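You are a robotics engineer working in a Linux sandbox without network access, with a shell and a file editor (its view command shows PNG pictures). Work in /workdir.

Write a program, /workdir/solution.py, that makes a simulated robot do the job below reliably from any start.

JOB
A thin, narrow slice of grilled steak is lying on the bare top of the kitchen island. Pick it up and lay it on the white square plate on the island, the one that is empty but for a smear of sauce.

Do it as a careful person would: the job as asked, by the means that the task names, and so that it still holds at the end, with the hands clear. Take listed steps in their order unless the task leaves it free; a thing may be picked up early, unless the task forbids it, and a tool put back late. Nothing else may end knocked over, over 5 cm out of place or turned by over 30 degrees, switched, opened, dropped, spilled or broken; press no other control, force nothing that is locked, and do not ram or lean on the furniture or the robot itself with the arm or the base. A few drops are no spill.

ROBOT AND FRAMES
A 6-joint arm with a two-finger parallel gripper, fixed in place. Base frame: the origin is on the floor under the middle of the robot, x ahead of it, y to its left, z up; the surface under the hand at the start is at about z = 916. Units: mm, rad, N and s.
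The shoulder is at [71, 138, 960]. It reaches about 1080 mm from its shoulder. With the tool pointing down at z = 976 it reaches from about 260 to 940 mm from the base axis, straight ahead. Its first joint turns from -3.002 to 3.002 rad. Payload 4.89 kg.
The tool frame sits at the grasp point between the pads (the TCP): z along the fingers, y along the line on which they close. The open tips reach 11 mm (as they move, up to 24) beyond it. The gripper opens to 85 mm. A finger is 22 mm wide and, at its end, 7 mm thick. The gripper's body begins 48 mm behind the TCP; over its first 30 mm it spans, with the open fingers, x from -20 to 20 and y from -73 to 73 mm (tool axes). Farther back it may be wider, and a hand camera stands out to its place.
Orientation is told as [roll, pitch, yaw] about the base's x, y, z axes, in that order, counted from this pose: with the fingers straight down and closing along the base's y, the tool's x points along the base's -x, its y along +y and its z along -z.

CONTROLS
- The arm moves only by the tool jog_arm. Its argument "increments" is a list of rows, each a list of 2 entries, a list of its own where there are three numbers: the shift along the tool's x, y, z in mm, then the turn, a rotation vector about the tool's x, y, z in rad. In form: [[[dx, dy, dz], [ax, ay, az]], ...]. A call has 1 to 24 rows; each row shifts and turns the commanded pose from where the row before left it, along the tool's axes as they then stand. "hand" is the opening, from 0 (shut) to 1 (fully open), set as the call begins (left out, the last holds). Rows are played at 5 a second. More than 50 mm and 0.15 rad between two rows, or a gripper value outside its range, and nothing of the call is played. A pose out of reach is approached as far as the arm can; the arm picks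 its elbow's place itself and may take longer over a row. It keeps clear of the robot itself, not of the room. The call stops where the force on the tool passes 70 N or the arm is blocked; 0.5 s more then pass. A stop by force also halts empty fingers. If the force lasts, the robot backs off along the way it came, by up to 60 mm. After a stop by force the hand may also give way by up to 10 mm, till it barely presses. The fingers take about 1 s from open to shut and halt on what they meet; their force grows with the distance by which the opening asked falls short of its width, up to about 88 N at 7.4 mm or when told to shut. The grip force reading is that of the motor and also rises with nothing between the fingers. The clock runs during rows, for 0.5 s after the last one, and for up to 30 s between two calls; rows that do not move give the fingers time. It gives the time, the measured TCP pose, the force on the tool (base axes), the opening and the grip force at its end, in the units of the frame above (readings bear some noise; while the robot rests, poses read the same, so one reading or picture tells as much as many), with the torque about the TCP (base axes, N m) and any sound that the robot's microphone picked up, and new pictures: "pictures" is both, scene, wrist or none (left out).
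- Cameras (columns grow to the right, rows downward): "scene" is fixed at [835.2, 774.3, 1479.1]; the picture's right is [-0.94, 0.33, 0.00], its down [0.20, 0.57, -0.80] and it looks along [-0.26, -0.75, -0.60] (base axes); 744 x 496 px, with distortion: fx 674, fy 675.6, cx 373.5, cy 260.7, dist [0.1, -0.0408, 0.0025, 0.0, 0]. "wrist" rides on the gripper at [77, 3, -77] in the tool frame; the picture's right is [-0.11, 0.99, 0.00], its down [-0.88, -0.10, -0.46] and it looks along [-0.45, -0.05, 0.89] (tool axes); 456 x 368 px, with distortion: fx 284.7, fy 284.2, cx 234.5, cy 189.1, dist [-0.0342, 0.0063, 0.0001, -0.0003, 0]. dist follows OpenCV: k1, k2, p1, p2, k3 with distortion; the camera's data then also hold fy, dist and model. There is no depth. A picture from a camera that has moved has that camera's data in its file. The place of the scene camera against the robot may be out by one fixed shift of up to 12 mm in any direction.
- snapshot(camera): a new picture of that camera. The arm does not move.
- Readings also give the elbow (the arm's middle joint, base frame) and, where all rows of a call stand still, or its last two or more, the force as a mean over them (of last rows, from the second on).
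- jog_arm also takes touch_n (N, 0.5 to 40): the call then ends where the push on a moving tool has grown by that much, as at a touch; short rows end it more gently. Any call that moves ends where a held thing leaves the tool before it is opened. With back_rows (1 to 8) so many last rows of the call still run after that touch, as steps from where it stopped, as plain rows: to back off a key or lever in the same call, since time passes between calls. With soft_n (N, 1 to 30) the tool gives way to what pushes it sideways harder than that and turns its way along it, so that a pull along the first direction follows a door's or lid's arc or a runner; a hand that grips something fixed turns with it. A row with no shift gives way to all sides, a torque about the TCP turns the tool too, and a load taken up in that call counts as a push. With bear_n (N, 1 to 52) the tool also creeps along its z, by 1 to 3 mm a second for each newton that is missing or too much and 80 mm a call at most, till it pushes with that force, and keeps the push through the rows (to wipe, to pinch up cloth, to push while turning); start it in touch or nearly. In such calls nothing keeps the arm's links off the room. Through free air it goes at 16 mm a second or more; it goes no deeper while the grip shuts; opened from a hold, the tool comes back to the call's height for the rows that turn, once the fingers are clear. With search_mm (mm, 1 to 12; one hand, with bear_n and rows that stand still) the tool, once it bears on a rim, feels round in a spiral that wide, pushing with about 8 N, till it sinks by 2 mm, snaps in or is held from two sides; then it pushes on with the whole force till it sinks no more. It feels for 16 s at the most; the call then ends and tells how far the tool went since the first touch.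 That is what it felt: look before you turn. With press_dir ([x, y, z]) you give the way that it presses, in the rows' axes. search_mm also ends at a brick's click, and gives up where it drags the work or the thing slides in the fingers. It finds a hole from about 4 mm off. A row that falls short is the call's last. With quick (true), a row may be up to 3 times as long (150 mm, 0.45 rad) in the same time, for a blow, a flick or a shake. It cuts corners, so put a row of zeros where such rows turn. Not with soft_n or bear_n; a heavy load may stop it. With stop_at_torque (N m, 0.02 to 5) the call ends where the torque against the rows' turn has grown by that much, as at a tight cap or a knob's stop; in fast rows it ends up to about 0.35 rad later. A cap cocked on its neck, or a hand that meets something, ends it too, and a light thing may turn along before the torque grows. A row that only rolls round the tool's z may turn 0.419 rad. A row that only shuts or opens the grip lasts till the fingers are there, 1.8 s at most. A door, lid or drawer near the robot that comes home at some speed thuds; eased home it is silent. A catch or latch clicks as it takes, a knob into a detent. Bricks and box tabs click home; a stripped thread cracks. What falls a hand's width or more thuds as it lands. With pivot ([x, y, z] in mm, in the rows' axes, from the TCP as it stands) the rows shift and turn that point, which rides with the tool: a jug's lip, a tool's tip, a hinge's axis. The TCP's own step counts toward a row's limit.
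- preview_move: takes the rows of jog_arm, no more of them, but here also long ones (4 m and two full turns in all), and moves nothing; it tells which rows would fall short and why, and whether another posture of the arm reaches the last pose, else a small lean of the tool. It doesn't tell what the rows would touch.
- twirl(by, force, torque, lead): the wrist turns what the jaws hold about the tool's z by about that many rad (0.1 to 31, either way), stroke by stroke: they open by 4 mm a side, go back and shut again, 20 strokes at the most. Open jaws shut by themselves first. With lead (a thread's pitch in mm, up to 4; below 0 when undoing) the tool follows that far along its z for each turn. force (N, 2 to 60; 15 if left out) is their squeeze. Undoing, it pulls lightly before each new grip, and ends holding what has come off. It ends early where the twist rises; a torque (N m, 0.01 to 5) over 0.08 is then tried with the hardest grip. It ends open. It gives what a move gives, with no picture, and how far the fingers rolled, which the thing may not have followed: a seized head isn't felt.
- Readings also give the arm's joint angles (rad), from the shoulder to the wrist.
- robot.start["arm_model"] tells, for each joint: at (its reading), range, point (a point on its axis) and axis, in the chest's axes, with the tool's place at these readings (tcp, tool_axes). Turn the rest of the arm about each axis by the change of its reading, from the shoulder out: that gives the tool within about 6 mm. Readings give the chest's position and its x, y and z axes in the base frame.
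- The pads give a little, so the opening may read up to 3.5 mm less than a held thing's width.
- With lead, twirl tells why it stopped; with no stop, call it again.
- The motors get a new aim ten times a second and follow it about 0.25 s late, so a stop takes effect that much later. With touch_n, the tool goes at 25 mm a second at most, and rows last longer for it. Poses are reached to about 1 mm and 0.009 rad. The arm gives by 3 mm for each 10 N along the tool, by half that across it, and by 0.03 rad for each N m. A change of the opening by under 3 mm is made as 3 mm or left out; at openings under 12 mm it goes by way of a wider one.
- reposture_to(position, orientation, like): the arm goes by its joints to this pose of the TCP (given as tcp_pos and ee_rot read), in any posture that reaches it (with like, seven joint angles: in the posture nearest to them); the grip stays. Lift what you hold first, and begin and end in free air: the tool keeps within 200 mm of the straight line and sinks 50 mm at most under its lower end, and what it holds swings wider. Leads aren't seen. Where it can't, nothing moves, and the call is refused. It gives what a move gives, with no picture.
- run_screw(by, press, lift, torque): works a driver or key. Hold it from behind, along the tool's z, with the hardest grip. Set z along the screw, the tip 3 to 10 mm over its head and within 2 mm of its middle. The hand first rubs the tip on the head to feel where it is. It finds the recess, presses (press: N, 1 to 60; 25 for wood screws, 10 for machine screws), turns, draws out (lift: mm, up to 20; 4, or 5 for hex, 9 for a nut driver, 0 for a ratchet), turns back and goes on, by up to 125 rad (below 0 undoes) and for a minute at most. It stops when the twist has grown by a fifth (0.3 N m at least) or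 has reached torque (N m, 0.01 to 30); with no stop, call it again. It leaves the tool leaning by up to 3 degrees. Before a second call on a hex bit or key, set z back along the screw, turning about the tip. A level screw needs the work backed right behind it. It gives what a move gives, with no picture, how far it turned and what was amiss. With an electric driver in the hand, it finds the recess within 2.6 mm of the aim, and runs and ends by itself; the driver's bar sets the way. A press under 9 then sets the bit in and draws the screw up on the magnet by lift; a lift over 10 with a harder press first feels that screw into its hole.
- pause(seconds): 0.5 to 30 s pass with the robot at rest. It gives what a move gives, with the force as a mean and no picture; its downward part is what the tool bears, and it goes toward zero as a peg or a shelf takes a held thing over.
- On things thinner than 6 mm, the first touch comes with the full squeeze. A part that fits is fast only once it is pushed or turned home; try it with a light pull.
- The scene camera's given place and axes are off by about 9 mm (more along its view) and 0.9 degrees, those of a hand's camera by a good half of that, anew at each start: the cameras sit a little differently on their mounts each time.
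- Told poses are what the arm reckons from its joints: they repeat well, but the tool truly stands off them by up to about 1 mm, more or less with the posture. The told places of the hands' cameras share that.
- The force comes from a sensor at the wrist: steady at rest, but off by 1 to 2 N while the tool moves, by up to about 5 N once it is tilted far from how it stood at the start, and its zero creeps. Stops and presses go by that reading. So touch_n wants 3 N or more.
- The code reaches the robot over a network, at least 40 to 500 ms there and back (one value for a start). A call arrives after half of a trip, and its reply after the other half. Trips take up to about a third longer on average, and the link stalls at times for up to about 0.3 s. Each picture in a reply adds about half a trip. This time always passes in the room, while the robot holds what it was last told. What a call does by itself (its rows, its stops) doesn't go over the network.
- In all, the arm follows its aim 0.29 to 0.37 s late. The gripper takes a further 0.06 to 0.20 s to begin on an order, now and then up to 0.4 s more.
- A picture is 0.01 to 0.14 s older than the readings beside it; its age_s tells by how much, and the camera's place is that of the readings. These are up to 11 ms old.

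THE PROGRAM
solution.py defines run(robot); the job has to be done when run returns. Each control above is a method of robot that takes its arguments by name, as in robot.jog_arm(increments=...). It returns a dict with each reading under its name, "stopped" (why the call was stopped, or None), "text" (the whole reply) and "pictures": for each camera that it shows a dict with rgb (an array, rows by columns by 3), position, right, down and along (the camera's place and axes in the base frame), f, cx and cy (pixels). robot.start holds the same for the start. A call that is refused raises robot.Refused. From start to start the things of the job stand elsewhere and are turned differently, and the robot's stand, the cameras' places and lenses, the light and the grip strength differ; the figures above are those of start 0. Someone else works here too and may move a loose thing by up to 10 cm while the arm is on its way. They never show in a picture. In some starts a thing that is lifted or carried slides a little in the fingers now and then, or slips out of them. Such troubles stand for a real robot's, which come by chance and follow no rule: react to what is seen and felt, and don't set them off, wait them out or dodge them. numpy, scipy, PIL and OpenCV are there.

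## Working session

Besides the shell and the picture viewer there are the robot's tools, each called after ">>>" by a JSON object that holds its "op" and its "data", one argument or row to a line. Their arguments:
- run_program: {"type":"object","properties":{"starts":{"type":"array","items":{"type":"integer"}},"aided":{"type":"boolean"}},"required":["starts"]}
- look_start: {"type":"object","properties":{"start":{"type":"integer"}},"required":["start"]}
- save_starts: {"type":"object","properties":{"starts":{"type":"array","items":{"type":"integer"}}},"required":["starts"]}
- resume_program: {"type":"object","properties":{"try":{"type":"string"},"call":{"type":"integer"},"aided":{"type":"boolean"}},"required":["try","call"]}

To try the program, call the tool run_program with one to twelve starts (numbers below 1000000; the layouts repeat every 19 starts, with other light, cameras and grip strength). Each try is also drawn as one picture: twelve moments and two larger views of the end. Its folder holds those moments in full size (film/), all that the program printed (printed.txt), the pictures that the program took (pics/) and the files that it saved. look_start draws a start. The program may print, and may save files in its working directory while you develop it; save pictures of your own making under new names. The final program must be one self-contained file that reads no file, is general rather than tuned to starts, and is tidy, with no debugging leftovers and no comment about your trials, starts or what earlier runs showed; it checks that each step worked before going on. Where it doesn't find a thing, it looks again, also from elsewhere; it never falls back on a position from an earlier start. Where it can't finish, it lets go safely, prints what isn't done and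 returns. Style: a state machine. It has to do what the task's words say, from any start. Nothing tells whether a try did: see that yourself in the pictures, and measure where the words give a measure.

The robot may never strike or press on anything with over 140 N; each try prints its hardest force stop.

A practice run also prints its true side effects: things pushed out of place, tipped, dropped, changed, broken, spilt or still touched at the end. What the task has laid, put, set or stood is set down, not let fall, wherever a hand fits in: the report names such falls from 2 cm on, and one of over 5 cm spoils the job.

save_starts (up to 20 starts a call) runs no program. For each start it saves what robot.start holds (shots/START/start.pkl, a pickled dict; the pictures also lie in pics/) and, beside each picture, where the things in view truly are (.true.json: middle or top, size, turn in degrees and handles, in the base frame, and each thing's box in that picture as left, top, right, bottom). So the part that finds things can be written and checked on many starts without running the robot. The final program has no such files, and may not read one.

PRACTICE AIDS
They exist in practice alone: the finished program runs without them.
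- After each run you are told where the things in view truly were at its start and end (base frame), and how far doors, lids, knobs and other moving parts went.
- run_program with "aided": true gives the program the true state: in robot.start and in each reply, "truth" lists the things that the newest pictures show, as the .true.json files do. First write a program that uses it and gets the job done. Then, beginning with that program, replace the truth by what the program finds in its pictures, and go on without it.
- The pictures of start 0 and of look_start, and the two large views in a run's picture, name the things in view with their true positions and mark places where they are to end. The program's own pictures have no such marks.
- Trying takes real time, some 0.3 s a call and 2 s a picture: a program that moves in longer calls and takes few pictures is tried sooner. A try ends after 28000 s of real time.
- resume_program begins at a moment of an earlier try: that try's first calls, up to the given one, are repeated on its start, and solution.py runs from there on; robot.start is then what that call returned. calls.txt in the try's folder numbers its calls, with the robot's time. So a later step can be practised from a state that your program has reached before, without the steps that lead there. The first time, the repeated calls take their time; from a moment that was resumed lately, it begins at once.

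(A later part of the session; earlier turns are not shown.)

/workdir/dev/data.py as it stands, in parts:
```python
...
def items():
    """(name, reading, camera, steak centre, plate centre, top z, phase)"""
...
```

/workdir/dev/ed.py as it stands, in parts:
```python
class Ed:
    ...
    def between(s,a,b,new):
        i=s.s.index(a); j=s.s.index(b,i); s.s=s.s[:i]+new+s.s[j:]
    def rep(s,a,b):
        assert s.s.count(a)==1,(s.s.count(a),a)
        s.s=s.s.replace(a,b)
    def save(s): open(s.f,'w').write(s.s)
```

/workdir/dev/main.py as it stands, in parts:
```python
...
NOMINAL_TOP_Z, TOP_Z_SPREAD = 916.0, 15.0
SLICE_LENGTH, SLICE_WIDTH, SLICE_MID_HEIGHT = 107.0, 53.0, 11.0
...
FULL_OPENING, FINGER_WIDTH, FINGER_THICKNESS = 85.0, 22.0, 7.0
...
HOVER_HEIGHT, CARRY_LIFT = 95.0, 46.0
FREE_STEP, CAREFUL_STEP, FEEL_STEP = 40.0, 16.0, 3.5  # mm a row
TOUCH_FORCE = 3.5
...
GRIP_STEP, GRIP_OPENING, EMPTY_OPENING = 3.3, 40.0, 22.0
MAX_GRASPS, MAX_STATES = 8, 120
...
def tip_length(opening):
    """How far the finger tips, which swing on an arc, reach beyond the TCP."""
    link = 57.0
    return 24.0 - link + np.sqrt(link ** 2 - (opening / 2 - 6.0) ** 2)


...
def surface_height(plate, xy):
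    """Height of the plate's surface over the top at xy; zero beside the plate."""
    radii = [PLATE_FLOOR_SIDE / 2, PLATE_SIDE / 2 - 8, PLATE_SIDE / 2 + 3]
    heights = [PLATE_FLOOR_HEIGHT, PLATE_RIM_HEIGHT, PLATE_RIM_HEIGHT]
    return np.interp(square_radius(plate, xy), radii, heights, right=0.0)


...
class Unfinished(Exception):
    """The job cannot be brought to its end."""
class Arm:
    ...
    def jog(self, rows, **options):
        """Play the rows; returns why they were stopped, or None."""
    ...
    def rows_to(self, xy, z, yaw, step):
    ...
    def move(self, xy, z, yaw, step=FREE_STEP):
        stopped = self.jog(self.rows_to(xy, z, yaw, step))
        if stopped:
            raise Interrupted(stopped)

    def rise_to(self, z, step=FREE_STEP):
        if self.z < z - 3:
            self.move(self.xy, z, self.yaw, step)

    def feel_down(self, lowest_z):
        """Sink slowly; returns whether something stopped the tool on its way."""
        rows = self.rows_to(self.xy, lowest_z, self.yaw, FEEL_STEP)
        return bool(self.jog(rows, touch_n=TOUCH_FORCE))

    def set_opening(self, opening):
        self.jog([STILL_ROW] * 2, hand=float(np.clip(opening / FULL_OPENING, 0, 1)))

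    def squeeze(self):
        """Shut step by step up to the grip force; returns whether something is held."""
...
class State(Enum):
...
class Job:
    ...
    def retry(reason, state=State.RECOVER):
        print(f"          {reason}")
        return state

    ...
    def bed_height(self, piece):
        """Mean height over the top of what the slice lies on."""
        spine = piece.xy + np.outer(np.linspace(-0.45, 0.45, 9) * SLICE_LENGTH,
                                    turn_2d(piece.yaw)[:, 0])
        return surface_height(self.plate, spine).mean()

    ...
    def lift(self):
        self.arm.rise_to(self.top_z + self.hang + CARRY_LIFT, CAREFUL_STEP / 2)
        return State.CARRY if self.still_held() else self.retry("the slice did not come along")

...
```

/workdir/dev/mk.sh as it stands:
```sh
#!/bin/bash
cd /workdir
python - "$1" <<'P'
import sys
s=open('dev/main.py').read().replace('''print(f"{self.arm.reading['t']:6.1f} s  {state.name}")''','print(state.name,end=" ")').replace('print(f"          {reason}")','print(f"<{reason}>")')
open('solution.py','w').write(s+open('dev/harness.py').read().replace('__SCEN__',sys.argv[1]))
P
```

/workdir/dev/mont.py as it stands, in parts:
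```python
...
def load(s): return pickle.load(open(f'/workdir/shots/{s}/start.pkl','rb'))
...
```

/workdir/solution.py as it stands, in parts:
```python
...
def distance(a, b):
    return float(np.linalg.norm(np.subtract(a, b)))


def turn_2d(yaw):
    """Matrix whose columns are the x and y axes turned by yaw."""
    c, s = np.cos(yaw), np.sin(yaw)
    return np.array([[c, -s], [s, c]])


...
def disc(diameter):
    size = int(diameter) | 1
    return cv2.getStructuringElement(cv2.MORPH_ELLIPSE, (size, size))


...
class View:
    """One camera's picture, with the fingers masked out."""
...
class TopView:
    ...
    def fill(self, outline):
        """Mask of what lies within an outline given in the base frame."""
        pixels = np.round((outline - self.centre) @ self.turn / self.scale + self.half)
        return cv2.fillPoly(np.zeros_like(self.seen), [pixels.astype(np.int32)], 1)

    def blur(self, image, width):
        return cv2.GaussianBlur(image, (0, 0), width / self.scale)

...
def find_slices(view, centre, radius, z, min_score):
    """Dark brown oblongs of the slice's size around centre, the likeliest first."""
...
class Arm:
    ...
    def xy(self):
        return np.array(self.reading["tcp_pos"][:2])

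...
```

View /workdir/dev/m.png

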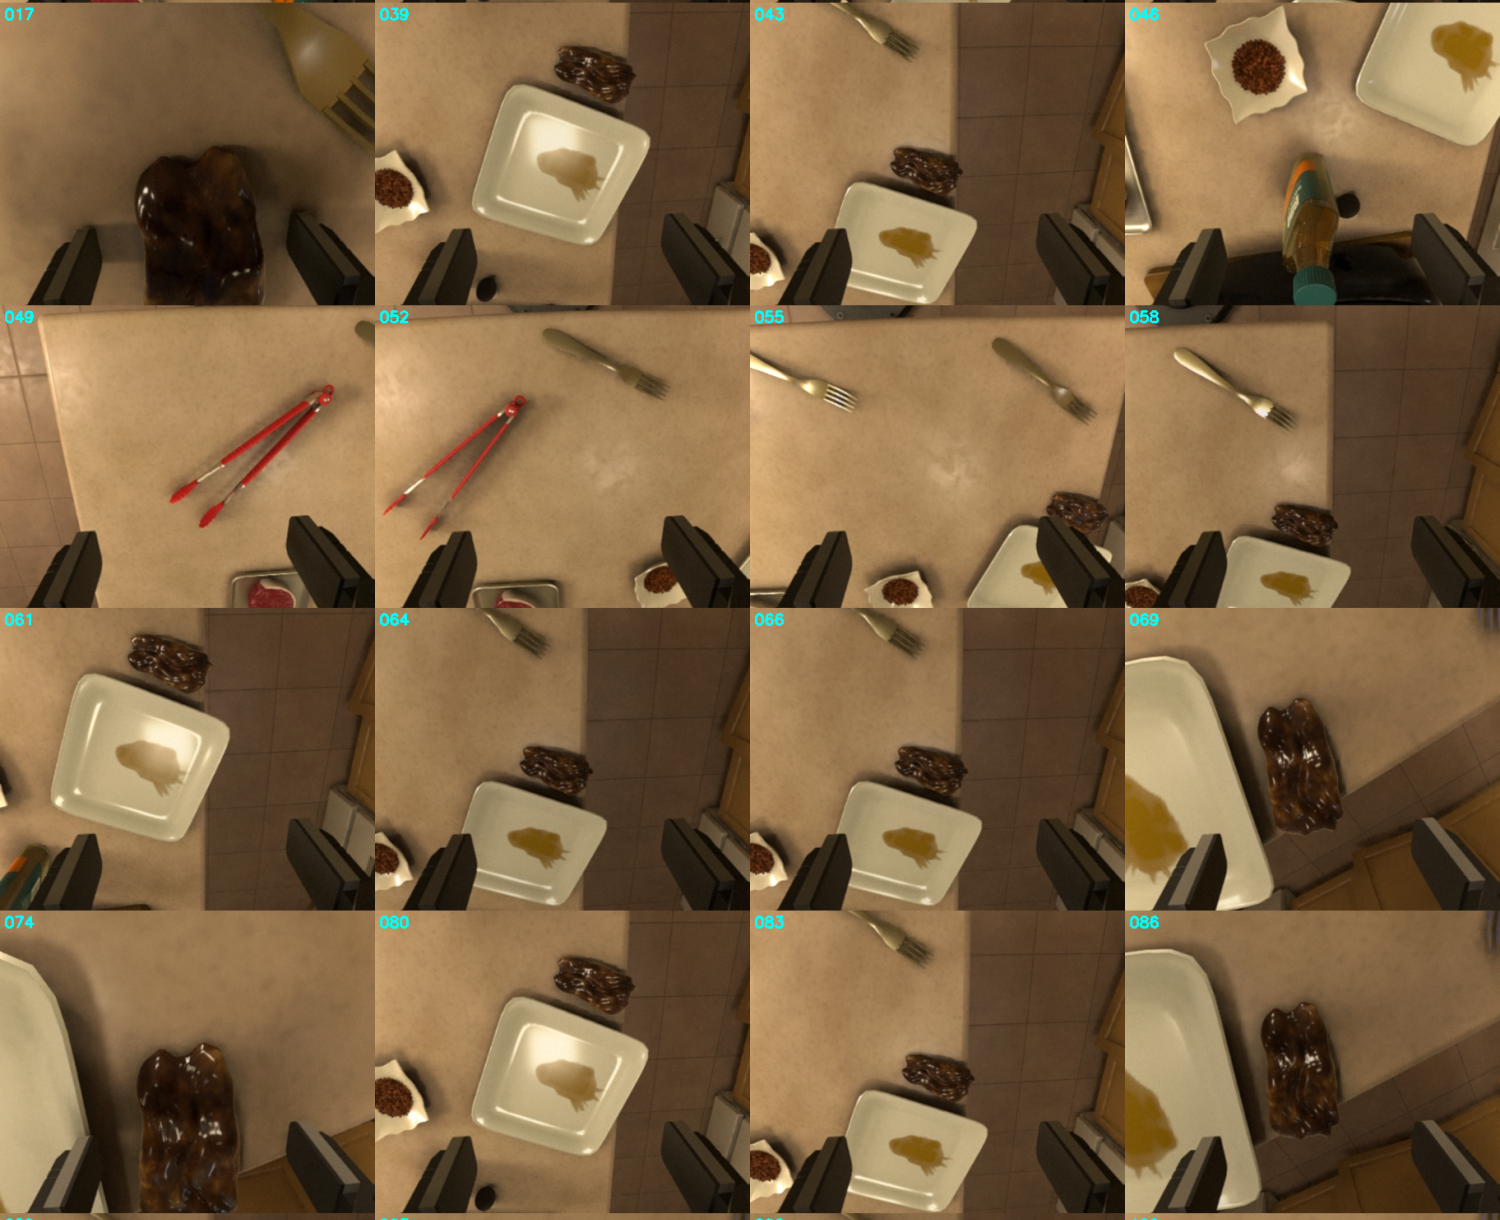

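```bash
cd /workdir && cat dev/data.py; cat dev/ev6.py; cat > dev/dbg9.py <<'E'
import sys,pickle,numpy as np,cv2
sys.path.insert(0,'/workdir')
import solution as S
log=pickle.load(open('runs/009_start3/log.pkl','rb'))
rd={}
def lg(top,piece):
    body = top.fill(piece.outline)
    fringe = cv2.dilate(body, S.disc(6 / top.scale))
    seen=top.seen[fringe > body].mean()
    around = (cv2.dilate(body, S.disc(36 / top.scale)) > fringe) & (top.seen > 0)
    darkness = np.percentile(top.tone[around], 60) - top.tone
    redness = (top.rgb[..., 0] + 2) / (top.rgb[..., 1] + 2)
    redness = redness / np.percentile(redness[around], 40)
    mottle = np.abs(top.tone - top.blur(top.tone, 4))
    core = cv2.erode(body, S.disc(14 / top.scale)) > 0
    thirds = np.array_split(np.argsort(top.xy[core] @ S.turn_2d(piece.yaw)[:, 0]), 3)
    r=orig(top,piece)
    if n[0]<2: print('    ',piece.xy.round(),round(piece.score,2),'seen',round(seen,2),'red',round(np.percentile(redness[body > 0], 75),2),'ring',round(np.percentile(darkness[around], 65)/np.median(darkness[body > 0]),2),[(round(float(np.median(darkness[core][t])),2),round(float(np.median(redness[core][t])),2),round(float(mottle[core][t].mean()),3)) for t in thirds],r)
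    n[0]+=1
    return r
orig=S.looks_grilled; S.looks_grilled=lg
for i,(w,d) in enumerate(log[:135]):
    rd.update(d)
    if w=='wrist' and i in (31,35,48,51,53,58,73,79,85,100,106):
        n=[0]; v=S.View(rd,'wrist'); print(i,rd['tcp_pos'])
        f=S.find_slices(v,np.array([595,443.]),190,927,0.2)
        print('  ->',[(p.xy.round(),round(p.score,2)) for p in f])
E
python dev/dbg9.py
```

```text
import pickle,json,glob,numpy as np
def items():
    """(name, reading, camera, steak centre, plate centre, top z, phase)"""
    for s in sorted(int(x.split('/')[-1]) for x in glob.glob('/workdir/shots/*')):
        d=pickle.load(open(f'/workdir/shots/{s}/start.pkl','rb'))
        T={t['name']:t for t in json.load(open(f'/workdir/shots/{s}/pics/000_scene.true.json'))['things']}
        for cam in ('scene','wrist'):
            yield f's{s}',d,cam,np.array(T['small grilled steak']['centre']),np.array(T['square plate']['centre']),T['square plate']['foot_top_z'][0],'start'
    for f in sorted(glob.glob('/workdir/runs/006*/log.pkl')):
        L=pickle.load(open(f,'rb')); T={}
        for d,ph in zip(L,'start over near touch lift carry down away'.split()):
            tr=d['truth']; T.update({t['name']:t for t in (tr if isinstance(tr,list) else tr['things'])})
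            if ph=='start': continue
            for cam in d['pictures']:
                yield 'r'+f.split('/')[-2][9:],d,cam,np.array(T['small grilled steak']['centre']),np.array(T['square plate']['centre']),T['square plate']['foot_top_z'][0],ph
import sys,time
sys.path.insert(0,'/workdir/dev');sys.path.insert(0,'/workdir')
from solution import *
from data import items
cv2.setNumThreads(1)
np.set_printoptions(precision=2,suppress=True,linewidth=200)
from collections import defaultdict
A=defaultdict(list)
for n,d,cam,c,p,zt,ph in items():
    v=View(d,cam)
    fmt=lambda S,c:' | '.join('e%s s%.2f'%(np.round(x.xy-c[:2]),x.score) for x in S)
    if sys.argv[1]=='slice':
        if ph=='start': S=find_slices(v,WORK_CENTRE,WORK_RADIUS,927,.15) if cam=='scene' else find_slices(v,np.array(d['tcp_pos'][:2])+[150,0],400,927,.3)
        elif cam=='wrist' and ph in('over','near','away'): S=find_slices(v,c[:2],190,c[2]+2,.15)
        else: continue
        t=c
    else:
        if ph=='start': S=find_plates(v,WORK_CENTRE,WORK_RADIUS,941,.5) if cam=='scene' else find_plates(v,np.array(d['tcp_pos'][:2])+[150,0],250,941,.6)
        elif cam=='scene': S=find_plates(v,p[:2],140,941,.5)
        elif ph in('over','away'): S=find_plates(v,p[:2],170,941,.6)
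        else: continue
        t=p
    ok=[distance(x.xy,t[:2])<60 for x in S]
    if (not any(ok) and (ph,cam)!=('start','wrist')) or (ok and not ok[0]) or (not all(ok) and t is c): print(n,cam,ph,fmt(S,t))
    for x,o in zip(S,ok): A[cam,ph,o].append((x.score,distance(x.xy,t[:2])))
for k,v in sorted(A.items()): print(k,len(v),np.percentile(v,[0,5,50,100],axis=0).T.round(2).tolist())
31 [645.4, 386.0, 1184.7]
     [598. 441.] 0.61 seen 1.0 red 1.34 ring 0.43 [(0.8, 1.23, 0.216), (0.85, 1.3, 0.157), (0.91, 1.3, 0.163)] True
  -> [(array([598., 441.]), np.float64(0.61))]
35 [511.6, 449.8, 1185.9]
     [601. 446.] 0.42 seen 1.0 red 1.33 ring 0.52 [(1.04, 1.26, 0.172), (1.16, 1.29, 0.137), (1.2, 1.22, 0.144)] False
     [595. 443.] 0.4 seen 1.0 red 1.34 ring 0.45 [(0.81, 1.24, 0.183), (0.82, 1.3, 0.144), (0.92, 1.26, 0.16)] True
  -> [(array([595., 443.]), np.float64(0.4))]
48 [419.7, 450.4, 1185.8]
     [714. 405.] 0.35 seen 1.0 red 1.28 ring 0.02 [(0.49, 1.27, 0.022), (0.5, 1.27, 0.016), (0.46, 1.24, 0.02)] False
     [593. 443.] 0.34 seen 1.0 red 1.33 ring 0.48 [(0.92, 1.25, 0.146), (0.98, 1.29, 0.13), (1.05, 1.24, 0.151)] False
  -> []
51 [670.9, 449.2, 1185.8]
     [600. 445.] 0.5 seen 1.0 red 1.33 ring 0.38 [(0.74, 1.2, 0.221), (0.78, 1.29, 0.169), (0.91, 1.29, 0.153)] True
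     [729. 405.] 0.26 seen 1.0 red 1.12 ring 0.1 [(0.32, 1.15, 0.018), (0.16, 1.09, 0.01), (0.23, 1.1, 0.012)] False
  -> [(array([600., 445.]), np.float64(0.5))]
53 [520.1, 444.8, 1184.6]
     [594. 443.] 0.45 seen 1.0 red 1.36 ring 0.37 [(0.69, 1.25, 0.192), (0.73, 1.32, 0.14), (0.81, 1.28, 0.163)] True
     [719. 405.] 0.38 seen 1.0 red 1.27 ring 0.03 [(0.48, 1.26, 0.022), (0.5, 1.27, 0.014), (0.46, 1.24, 0.019)] False
  -> [(array([594., 443.]), np.float64(0.45))]
58 [593.8, 443.1, 1011.6]
     [598. 437.] 0.53 seen 1.0 red 1.36 ring 0.5 [(0.89, 1.31, 0.218), (0.83, 1.33, 0.151), (0.85, 1.32, 0.151)] False
     [599. 438.] 0.53 seen 1.0 red 1.36 ring 0.5 [(0.86, 1.3, 0.216), (0.83, 1.33, 0.144), (0.85, 1.31, 0.16)] False
  -> [(array([597., 438.]), np.float64(0.47))]
73 [593.8, 442.1, 1011.2]
     [599. 436.] 0.58 seen 1.0 red 1.39 ring 0.51 [(0.94, 1.33, 0.219), (0.87, 1.35, 0.156), (0.87, 1.33, 0.151)] False
     [599. 437.] 0.54 seen 1.0 red 1.39 ring 0.49 [(0.91, 1.33, 0.223), (0.84, 1.35, 0.154), (0.85, 1.33, 0.154)] False
  -> [(array([597., 437.]), np.float64(0.37))]
79 [592.5, 442.3, 1011.0]
     [599. 437.] 0.52 seen 1.0 red 1.37 ring 0.48 [(0.91, 1.32, 0.218), (0.84, 1.34, 0.154), (0.85, 1.32, 0.151)] False
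     [599. 438.] 0.49 seen 1.0 red 1.38 ring 0.47 [(0.89, 1.32, 0.223), (0.83, 1.34, 0.152), (0.84, 1.32, 0.153)] False
  -> [(array([597., 437.]), np.float64(0.44))]
85 [592.4, 443.2, 1010.4]
     [599. 437.] 0.52 seen 1.0 red 1.36 ring 0.49 [(0.89, 1.31, 0.217), (0.84, 1.33, 0.149), (0.84, 1.31, 0.152)] False
     [598. 438.] 0.52 seen 1.0 red 1.37 ring 0.45 [(0.88, 1.31, 0.222), (0.81, 1.32, 0.152), (0.84, 1.31, 0.158)] False
  -> [(array([597., 437.]), np.float64(0.45))]
100 [592.5, 442.1, 1010.9]
     [599. 437.] 0.55 seen 1.0 red 1.36 ring 0.5 [(0.9, 1.31, 0.217), (0.84, 1.33, 0.148), (0.86, 1.32, 0.15)] False
     [599. 436.] 0.5 seen 1.0 red 1.37 ring 0.48 [(0.88, 1.31, 0.215), (0.83, 1.33, 0.146), (0.85, 1.32, 0.151)] False
  -> [(array([597., 437.]), np.float64(0.43))]
106 [593.0, 443.2, 1011.3]
     [599. 437.] 0.56 seen 1.0 red 1.36 ring 0.5 [(0.9, 1.3, 0.219), (0.85, 1.33, 0.147), (0.87, 1.31, 0.15)] False
     [598. 437.] 0.55 seen 1.0 red 1.36 ring 0.48 [(0.9, 1.31, 0.222), (0.84, 1.33, 0.152), (0.87, 1.32, 0.154)] False
  -> [(array([597., 437.]), np.float64(0.36))]
```

```bash
cd /workdir && nproc && ls runs | tr '\n' ' '; cat > dev/ring.py <<'E'
import sys,pickle,glob,numpy as np,cv2
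sys.path.insert(0,'/workdir');sys.path.insert(0,'/workdir/dev')
import solution as S
from data import items
out=[]
def lg(top,piece):
    body = top.fill(piece.outline)
    fringe = cv2.dilate(body, S.disc(6 / top.scale))
    if top.seen[fringe > body].mean()<0.9: return False
    around = (cv2.dilate(body, S.disc(36 / top.scale)) > fringe) & (top.seen > 0)
    darkness = np.percentile(top.tone[around], 60) - top.tone
    redness = (top.rgb[..., 0] + 2) / (top.rgb[..., 1] + 2)
    redness = redness / np.percentile(redness[around], 40)
    mottle = np.abs(top.tone - top.blur(top.tone, 4))
    core = cv2.erode(body, S.disc(14 / top.scale)) > 0
    thirds = np.array_split(np.argsort(top.xy[core] @ S.turn_2d(piece.yaw)[:, 0]), 3)
    ok=np.percentile(redness[body > 0], 75)<=2.1 and all(np.median(darkness[core][t]) > 0.4 and np.median(redness[core][t]) > 1.09 and mottle[core][t].mean() > 0.06 for t in thirds)
    if ok: out.append((piece,np.percentile(darkness[around], 65)/np.median(darkness[body > 0])))
    return False
S.looks_grilled=lg
def go(name,v,c,rad,z,ms,true):
    out.clear(); S.find_slices(v,c,rad,z,ms)
    f=[(p,r) for p,r in out if S.distance(p.xy,true[:2])>60]
    if f:
        p,r=min(f,key=lambda x:x[1]); print(name,'FALSE',p.xy.round(),round(p.score,2),round(r,2),flush=True)
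for f in sorted(glob.glob('runs/009*/log.pkl')):
    rd={}; T=None
    for i,(w,d) in enumerate(pickle.load(open(f,'rb'))[:100]):
        rd.update(d)
        tr=d.get('truth') or []; tr=tr if isinstance(tr,list) else tr['things']
        for t in tr:
            if t['name']=='small grilled steak': T=np.array(t['centre'])
        if w=='wrist' and rd['tcp_pos'][2]>1000: go(f'{f} {i}',S.View(rd,'wrist'),np.array(rd['tcp_pos'][:2])+[80,0],300,927,.3,T)
for n,d,cam,c,p,zt,ph in items():
    if ph=='start' and int(n[1:])<40: go(n+cam,S.View(d,cam),*((S.WORK_CENTRE,S.WORK_RADIUS) if cam=='scene' else (np.array(d['tcp_pos'][:2])+[150,0],400)),927,.15 if cam=='scene' else .3,c)
E
timeout 560 python dev/ring.py
```

```text
2
002_start0 006_start1 006_start11 006_start13 006_start16 006_start2 006_start6 006_start7 006_start9 007_start0 007_start10 007_start11 007_start12 007_start13 007_start14 007_start15 007_start3 007_start4 007_start5 007_start6 007_start8 008_start101 008_start1010 008_start1111 008_start1212 008_start202 008_start303 008_start404 008_start505 008_start606 008_start707 008_start808 008_start909 009_start0 009_start1 009_start10 009_start12 009_start14 009_start2 009_start3 009_start4 009_start5 009_start7 009_start8 009_start9 s3scene FALSE [905. 189.] 0.25 0.28
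s8scene FALSE [436. 406.] 0.44 0.11
s9scene FALSE [794. -37.] 0.47 0.5
s10scene FALSE [772.  12.] 0.18 0.18
s23scene FALSE [868.  85.] 0.19 0.54
s32scene FALSE [862. 202.] 0.18 1.06
s34scene FALSE [770.  67.] 0.4 0.5
```

View /workdir/start0/pics/000_scene.png

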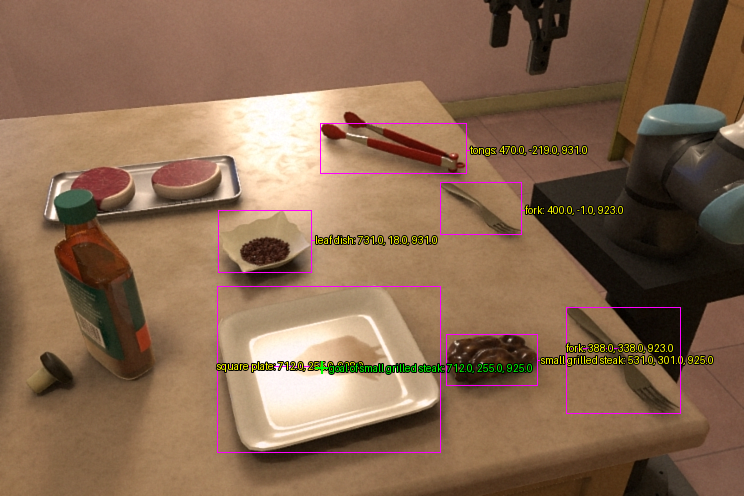

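```bash
cd /workdir && python - <<'E'
import json,glob,numpy as np
Z=[]
for s in range(79):
    T={t['name']:t for t in json.load(open(f'shots/{s}/pics/000_scene.true.json'))['things']}
    P=T['square plate'];c=T['small grilled steak']
    Z.append(P['foot_top_z'][0])
    if s<19: print(s,c['centre'],c.get('yaw'),c['size'],P['centre'],P['yaw'],round(np.hypot(*(np.subtract(c['centre'],P['centre'])[:2]))))
print(sorted(Z))
print(T.keys())
E
cat dev/ed.py
```

```text
class Ed:
    def __init__(s,f='/workdir/solution.py'): s.f=f; s.s=open(f).read()
    def between(s,a,b,new):
        i=s.s.index(a); j=s.s.index(b,i); s.s=s.s[:i]+new+s.s[j:]
    def rep(s,a,b):
        assert s.s.count(a)==1,(s.s.count(a),a)
        s.s=s.s.replace(a,b)
    def save(s): open(s.f,'w').write(s.s)Traceback (most recent call last):
  File "<stdin>", line 7, in <module>
KeyError: 'size'
```

```bash
cd /workdir && python - <<'E'
import json,glob,numpy as np
Z=[]
for s in range(79):
    T={t['name']:t for t in json.load(open(f'shots/{s}/pics/000_scene.true.json'))['things']}
    P=T['square plate'];c=T['small grilled steak']
    Z.append(P['foot_top_z'][0])
    if s==0: print(c)
    if s<19: print(s,c['centre'],c.get('yaw'),P['centre'],P['yaw'],round(np.hypot(*(np.subtract(c['centre'],P['centre'])[:2]))))
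print(sorted(Z))
print(T.keys())
E
```

```text
{'name': 'small grilled steak', 'centre': [531.0, 301.0, 925.0], 'corners': [[575.0, 320.0, 927.0], [475.0, 314.0, 920.0], [482.0, 280.0, 921.0], [572.0, 281.0, 930.0]], 'top_z': 938.0, 'box': [446, 334, 537, 385]}
0 [531.0, 301.0, 925.0] None [712.0, 255.0, 928.0] 0.0 187
1 [487.0, 443.0, 926.0] None [685.0, 453.0, 929.0] 92.0 198
2 [518.0, 390.0, 916.0] None [713.0, 341.0, 919.0] 90.0 201
3 [497.0, 355.0, 916.0] None [736.0, 391.0, 919.0] -115.0 242
4 [553.0, 342.0, 922.0] None [744.0, 360.0, 925.0] -2.0 192
5 [468.0, 392.0, 927.0] None [694.0, 423.0, 930.0] 90.0 228
6 [564.0, 369.0, 924.0] None [755.0, 375.0, 927.0] 81.0 191
7 [511.0, 391.0, 918.0] None [728.0, 417.0, 921.0] -175.0 219
8 [499.0, 393.0, 930.0] None [690.0, 431.0, 933.0] 109.0 195
9 [590.0, 297.0, 928.0] None [768.0, 260.0, 931.0] -84.0 182
10 [529.0, 287.0, 924.0] None [726.0, 318.0, 927.0] 76.0 199
11 [554.0, 380.0, 927.0] None [714.0, 319.0, 930.0] -3.0 171
12 [507.0, 360.0, 915.0] None [742.0, 396.0, 918.0] 99.0 238
13 [457.0, 467.0, 929.0] None [645.0, 458.0, 932.0] 16.0 188
14 [551.0, 358.0, 930.0] None [735.0, 397.0, 933.0] -163.0 188
15 [513.0, 356.0, 919.0] None [684.0, 363.0, 922.0] -91.0 171
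16 [528.0, 309.0, 921.0] None [725.0, 340.0, 924.0] -178.0 199
17 [523.0, 339.0, 927.0] None [733.0, 392.0, 930.0] -78.0 217
18 [532.0, 284.0, 932.0] None [764.0, 287.0, 935.0] -175.0 232
[906.0, 906.0, 906.0, 906.0, 906.0, 906.0, 906.0, 906.0, 906.0, 906.0, 906.0, 906.0, 906.0, 908.0, 908.0, 908.0, 908.0, 910.0, 910.0, 910.0, 910.0, 911.0, 911.0, 911.0, 911.0, 912.0, 912.0, 912.0, 912.0, 914.0, 914.0, 914.0, 914.0, 914.0, 914.0, 914.0, 914.0, 916.0, 916.0, 916.0, 916.0, 916.0, 916.0, 916.0, 916.0, 916.0, 916.0, 917.0, 917.0, 917.0, 917.0, 917.0, 917.0, 917.0, 917.0, 918.0, 918.0, 918.0, 918.0, 918.0, 918.0, 918.0, 918.0, 920.0, 920.0, 920.0, 920.0, 920.0, 920.0, 920.0, 920.0, 921.0, 921.0, 921.0, 921.0, 923.0, 923.0, 923.0, 923.0]
dict_keys(['small grilled steak', 'square plate', 'tongs', 'fork', 'raw steak', 'leaf dish', 'steel meat tray'])
```

```bash
cd /workdir && cp dev/main.py dev/v2.py && PYTHONPATH=dev python - <<'E'
from ed import Ed
e=Ed()
e.rep("0.45 * np.median(darkness[body > 0])","0.6 * np.median(darkness[body > 0])")
e.rep('''def plan_grasp(view, piece, plate, top_z):
    """A grasp across the slice, as central and as wide open as its neighbours allow."""''',
'''def plan_grasp(view, piece, plate, top_z, berth):
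    """A grasp across the slice, as central and as wide open as its neighbours allow.
    Its support is the height of the plate where a finger may come down on it."""''')
e.rep("outer = SLICE_WIDTH / 2 + FINGER_THICKNESS + 4","outer = SLICE_WIDTH / 2 + FINGER_THICKNESS + berth")
e.rep('''    AIM = auto()
''','''    AIM = auto()
    MAKE_ROOM = auto()
''')
e.rep('''            State.AIM: self.aim, State.STRADDLE: self.straddle, State.GRIP: self.grip,
            State.LIFT: self.lift, State.CARRY: self.carry, State.SET_DOWN: self.set_down,
            State.RELEASE: self.release, State.RECOVER: self.recover,
''','''            State.AIM: self.aim, State.MAKE_ROOM: self.make_room, State.STRADDLE: self.straddle,
            State.GRIP: self.grip, State.LIFT: self.lift, State.CARRY: self.carry,
            State.SET_DOWN: self.set_down, State.RELEASE: self.release, State.RECOVER: self.recover,
''')
e.between("        self.grasp = plan_grasp(view","    def lift(self)",'''        self.tries += 1
        if self.tries > MAX_TRIES:
            raise Unfinished("the slice could not be taken and carried")
        self.grasp = plan_grasp(view, self.piece, self.plate, self.top_z, 2 + 2 * self.tries)
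        beside_plate = surface_height(self.plate, self.piece.xy) == 0
        return State.MAKE_ROOM if beside_plate and self.grasp.support > 0 else State.STRADDLE

    def make_room(self):
        """No finger fits between slice and rim: draw the slice away under the finger tips."""
        arm, piece = self.arm, self.piece
        away = (piece.xy - self.plate.xy) / distance(piece.xy, self.plate.xy)
        top_level = self.top_z + tip_length(DRAG_OPENING)
        arm.set_opening(DRAG_OPENING)
        arm.move(piece.xy, top_level + self.bed_height(piece) + FEEL_HEIGHT, piece.yaw, CAREFUL_STEP)
        if not arm.feel_down(top_level - TOP_Z_SPREAD):
            return self.retry("the fingers did not feel the slice")
        arm.move(arm.xy + DRAG_LENGTH * away, arm.z, arm.yaw, FEEL_STEP, bear_n=TOUCH_FORCE)
        arm.rise_to(self.top_z + HOVER_HEIGHT, CAREFUL_STEP)
        return State.RELEASE

    def straddle(self):
        """Lower the open fingers on both sides of the slice until their tips touch."""
        arm, grasp = self.arm, self.grasp
        bed = self.bed_height(self.piece)
        top_level = self.top_z + tip_length(grasp.opening)
        arm.set_opening(grasp.opening)
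        arm.move(grasp.xy, top_level + bed + FEEL_HEIGHT, grasp.yaw, CAREFUL_STEP)
        if not arm.feel_down(top_level - TOP_Z_SPREAD - 5):
            return self.retry("the fingers felt no surface")
        if arm.tip_z > NOMINAL_TOP_Z + TOP_Z_SPREAD + grasp.support:
            return self.retry("the fingers were stopped too high")
        offset = self.offset_in_hand(self.felt_top_z() + bed)
        planned = (self.piece.xy - grasp.xy) @ turn_2d(grasp.yaw)
        if offset is None or np.any(np.abs(offset - planned) > [22, 16]):
            return self.retry("the slice does not lie between the fingers as planned")
        return State.GRIP

    def grip(self):
        arm, top_z = self.arm, self.felt_top_z()
        # The tips reach farther as they shut; they are to end just clear of the surface.
        arm.move(arm.xy, arm.tip_z + tip_length(GRIP_OPENING) + 1.0, arm.yaw)
        if not arm.squeeze():
            return self.retry("the fingers shut on nothing")
        self.plate = self.plate._replace(xy=self.plate.xy + self.plate_slant * (top_z - self.top_z))
        self.top_z = top_z
        self.hang = arm.z - top_z - surface_height(self.plate, self.piece.outline).min()
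        return State.LIFT

''')
e.rep('''    def offset_in_hand(self''','''    def felt_top_z(self):
        """The top's height by the straddling finger tips, unless they may stand on the plate."""
        return self.arm.tip_z if self.grasp.support == 0 else self.top_z

    def offset_in_hand(self''')
e.rep("        self.grasps = 0\n","        self.tries = 0\n")
e.rep("MAX_GRASPS, MAX_STATES = 8, 120","DRAG_OPENING, DRAG_LENGTH = 14.0, 25.0\nMAX_TRIES, MAX_STATES = 8, 120")
e.rep("HOVER_HEIGHT, CARRY_LIFT = 95.0, 46.0","HOVER_HEIGHT, FEEL_HEIGHT, CARRY_LIFT = 95.0, 40.0, 46.0")
e.rep('''    def move(self, xy, z, yaw, step=FREE_STEP):
        stopped = self.jog(self.rows_to(xy, z, yaw, step))''','''    def move(self, xy, z, yaw, step=FREE_STEP, **options):
        stopped = self.jog(self.rows_to(xy, z, yaw, step), **options)''')
e.save()
E
cp solution.py dev/main.py
bash dev/mk.sh "{3:('put',-145,-20,88), 0:('put',-143,0,85), 10:('drop',-132,10,80,1), 9:('put',-155,0,90), 16:('drop',-118,0,85,0), 18:('put',-150,10,60)}"; python -c "import solution"
```

```text
(no output)
```

>>> {"op": "run_program", "data": {
  "starts": [3,0,10,9,16,18],
  "aided": true
}}

```text
start 3: the program ran to its end; ended at 193 s after 121 calls; force stops 0; side effects: none; picture: runs/010_start3/film.png
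truly, at the start (base frame, mm): small grilled steak middle [497.0, 355.0, 916.0]; square plate middle [736.0, 391.0, 919.0], turned -115.0 degrees; tongs middle [505.0, -187.0, 921.0], turned -49.0 degrees; fork middle [361.0, 26.0, 914.0], turned 62.0 degrees; leaf dish middle [748.0, 136.0, 922.0], turned -28.0 degrees; raw steak middle [800.0, -140.0, 921.0]; bottle cap middle [919.0, 186.0, 1108.0], turned -20.0 degrees; steel meat tray middle [861.0, -141.0, 913.0], turned -1.0 degrees
truly, at the end (base frame, mm): small grilled steak middle [768.0, 359.0, 922.0]; square plate middle [776.0, 374.0, 919.0], turned -123.0 degrees; bottle cap middle [919.0, 186.0, 1108.0], turned -20.0 degrees; leaf dish middle [748.0, 136.0, 922.0], turned -28.0 degrees; barbecue sauce bottle middle [919.0, 186.0, 1010.0], turned -20.0 degrees; fork middle [386.0, 367.0, 914.0], turned 53.0 degrees; cork stopper middle [969.0, 253.0, 921.0], turned -133.0 degrees
SCENARIO 3 put [-145, -20, 88]
FIND_PLATE FIND_SLICE AIM STRADDLE GRIP LIFT CARRY STAGED [603.0, 448.0, 916.0] [739.0, 389.0, 919.0] [386.0, 367.0, 914.0]
FIND_PLATE FIND_SLICE AIM MAKE_ROOM RELEASE FIND_PLATE FIND_SLICE AIM STRADDLE GRIP LIFT CARRY <a move did not finish (stopped in row 10: the held thing left the tool; the commanded pose is now the measured one)>
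RECOVER RELEASE FIND_PLATE FIND_SLICE <a second look from right above it>
FIND_SLICE AIM MAKE_ROOM RELEASE FIND_PLATE FIND_SLICE AIM STRADDLE GRIP LIFT CARRY CARRY CARRY SET_DOWN RELEASE FIND_PLATE FIND_SLICE DONE DONE

start 0: the program ran to its end; ended at 126 s after 76 calls; force stops 0; side effects: none; picture: runs/010_start0/film.png
truly, at the start (base frame, mm): small grilled steak middle [531.0, 301.0, 925.0]; square plate middle [712.0, 255.0, 928.0], turned 0.0 degrees; fork middle [400.0, -1.0, 923.0], turned 101.0 degrees; fork middle [388.0, 338.0, 923.0], turned 91.0 degrees; leaf dish middle [731.0, 18.0, 931.0], turned 59.0 degrees; tongs middle [470.0, -219.0, 931.0], turned -55.0 degrees
truly, at the end (base frame, mm): small grilled steak middle [718.0, 259.0, 931.0]; square plate middle [719.0, 254.0, 928.0], turned 0.0 degrees; bottle cap middle [926.0, 157.0, 1117.0], turned -59.0 degrees; leaf dish middle [731.0, 18.0, 931.0], turned 59.0 degrees; barbecue sauce bottle middle [926.0, 157.0, 1020.0], turned -59.0 degrees; fork middle [388.0, 338.0, 923.0], turned 91.0 degrees; fork middle [400.0, -1.0, 923.0], turned 101.0 degrees; cork stopper middle [998.0, 179.0, 931.0], turned -136.0 degrees
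SCENARIO 0 put [-143, 0, 85]
FIND_PLATE FIND_SLICE AIM STRADDLE GRIP LIFT CARRY STAGED [570.0, 261.0, 925.0] [719.0, 254.0, 928.0] [388.0, 338.0, 923.0]
FIND_PLATE FIND_SLICE AIM MAKE_ROOM RELEASE FIND_PLATE FIND_SLICE AIM STRADDLE GRIP LIFT CARRY CARRY SET_DOWN RELEASE FIND_PLATE FIND_SLICE DONE DONE

start 10: the program ran to its end; ended at 135 s after 89 calls; force stops 0; side effects: none; picture: runs/010_start10/film.png
truly, at the start (base frame, mm): small grilled steak middle [529.0, 287.0, 924.0]; square plate middle [726.0, 318.0, 927.0], turned 76.0 degrees; fork middle [437.0, 338.0, 921.0], turned 37.0 degrees; fork middle [385.0, 3.0, 921.0], turned 79.0 degrees; tongs middle [450.0, -156.0, 929.0], turned 28.0 degrees
truly, at the end (base frame, mm): small grilled steak middle [723.0, 329.0, 930.0]; square plate middle [726.0, 318.0, 927.0], turned 76.0 degrees; fork middle [436.0, 338.0, 921.0], turned 36.0 degrees; bottle cap middle [941.0, 33.0, 1115.0], turned -20.0 degrees
SCENARIO 10 drop [-132, 10, 80, 1]
FIND_PLATE FIND_SLICE AIM STRADDLE GRIP LIFT CARRY <a move did not finish (staged slip)>
RECOVER RELEASE FIND_PLATE FIND_SLICE AIM MAKE_ROOM RELEASE FIND_PLATE FIND_SLICE AIM MAKE_ROOM RELEASE FIND_PLATE FIND_SLICE AIM STRADDLE GRIP LIFT CARRY CARRY SET_DOWN RELEASE FIND_PLATE FIND_SLICE DONE DONE

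start 9: the program ran to its end; ended at 120 s after 77 calls; force stops 0; side effects: none; picture: runs/010_start9/film.png
truly, at the start (base frame, mm): small grilled steak middle [590.0, 297.0, 928.0]; square plate middle [768.0, 260.0, 931.0], turned -84.0 degrees; fork middle [479.0, 341.0, 925.0], turned 45.0 degrees; fork middle [426.0, -38.0, 925.0], turned 106.0 degrees; tongs middle [506.0, -170.0, 933.0], turned 3.0 degrees
truly, at the end (base frame, mm): small grilled steak middle [774.0, 259.0, 934.0]; square plate middle [768.0, 260.0, 931.0], turned -84.0 degrees; fork middle [479.0, 341.0, 925.0], turned 45.0 degrees; barbecue sauce bottle middle [927.0, 83.0, 1022.0], turned 19.0 degrees; leaf dish middle [778.0, -26.0, 934.0], turned 48.0 degrees; cork stopper middle [1052.0, 156.0, 933.0], turned -138.0 degrees
SCENARIO 9 put [-155, 0, 90]
FIND_PLATE FIND_SLICE AIM STRADDLE GRIP LIFT CARRY STAGED [615.0, 240.0, 928.0] [768.0, 260.0, 931.0] [479.0, 341.0, 925.0]
FIND_PLATE FIND_SLICE AIM STRADDLE <the fingers were stopped too high>
RECOVER RELEASE FIND_PLATE FIND_SLICE AIM STRADDLE GRIP LIFT CARRY CARRY CARRY SET_DOWN RELEASE FIND_PLATE FIND_SLICE DONE DONE

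start 16: the program ran to its end; ended at 165 s after 97 calls; force stops 0; side effects: none; picture: runs/010_start16/film.png
truly, at the start (base frame, mm): small grilled steak middle [528.0, 309.0, 921.0]; square plate middle [725.0, 340.0, 924.0], turned -178.0 degrees; tongs middle [488.0, -236.0, 926.0], turned -16.0 degrees; fork middle [382.0, 5.0, 918.0], turned 100.0 degrees; raw steak middle [817.0, -195.0, 926.0]; leaf dish middle [765.0, 81.0, 927.0], turned -54.0 degrees; steel meat tray middle [878.0, -198.0, 918.0], turned -3.0 degrees
truly, at the end (base frame, mm): small grilled steak middle [720.0, 337.0, 927.0]; square plate middle [725.0, 340.0, 924.0], turned -178.0 degrees; fork middle [415.0, 297.0, 918.0], turned 96.0 degrees; bottle cap middle [927.0, 94.0, 1113.0], turned 26.0 degrees; leaf dish middle [765.0, 81.0, 927.0], turned -54.0 degrees; barbecue sauce bottle middle [927.0, 94.0, 1015.0], turned 26.0 degrees
SCENARIO 16 drop [-118, 0, 85, 0]
FIND_PLATE FIND_SLICE AIM STRADDLE GRIP LIFT CARRY <staged silent slip>
RECOVER RELEASE FIND_PLATE FIND_SLICE AIM MAKE_ROOM RELEASE FIND_PLATE FIND_SLICE AIM MAKE_ROOM RELEASE FIND_PLATE FIND_SLICE AIM STRADDLE GRIP LIFT CARRY CARRY SET_DOWN RELEASE FIND_PLATE FIND_SLICE DONE DONE

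start 18: the program ran to its end; ended at 103 s after 74 calls; force stops 0; side effects: none; picture: runs/010_start18/film.png
truly, at the start (base frame, mm): small grilled steak middle [532.0, 284.0, 932.0]; square plate middle [764.0, 287.0, 935.0], turned -175.0 degrees; fork middle [401.0, 56.0, 930.0], turned 51.0 degrees; leaf dish middle [703.0, 4.0, 938.0], turned -51.0 degrees; bottle cap middle [873.0, 124.0, 1124.0], turned -55.0 degrees; tongs middle [518.0, -207.0, 938.0], turned -7.0 degrees; fork middle [439.0, 267.0, 930.0], turned 139.0 degrees; barbecue sauce bottle middle [873.0, 124.0, 1027.0], turned -55.0 degrees
truly, at the end (base frame, mm): small grilled steak middle [765.0, 283.0, 938.0]; square plate middle [765.0, 287.0, 935.0], turned -175.0 degrees; bottle cap middle [873.0, 124.0, 1124.0], turned -55.0 degrees; barbecue sauce bottle middle [873.0, 124.0, 1027.0], turned -55.0 degrees; fork middle [439.0, 267.0, 930.0], turned 139.0 degrees; leaf dish middle [703.0, 4.0, 938.0], turned -51.0 degrees; cork stopper middle [991.0, 135.0, 938.0], turned -139.0 degrees; fork middle [401.0, 56.0, 930.0], turned 51.0 degrees
SCENARIO 18 put [-150, 10, 60]
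FIND_PLATE FIND_SLICE AIM STRADDLE GRIP LIFT CARRY STAGED [614.0, 283.0, 932.0] [764.0, 287.0, 935.0] [439.0, 267.0, 930.0]
FIND_PLATE FIND_SLICE AIM STRADDLE <the fingers were stopped too high>
RECOVER RELEASE FIND_PLATE FIND_SLICE AIM STRADDLE GRIP LIFT CARRY CARRY SET_DOWN RELEASE FIND_PLATE FIND_SLICE DONE DONE
```

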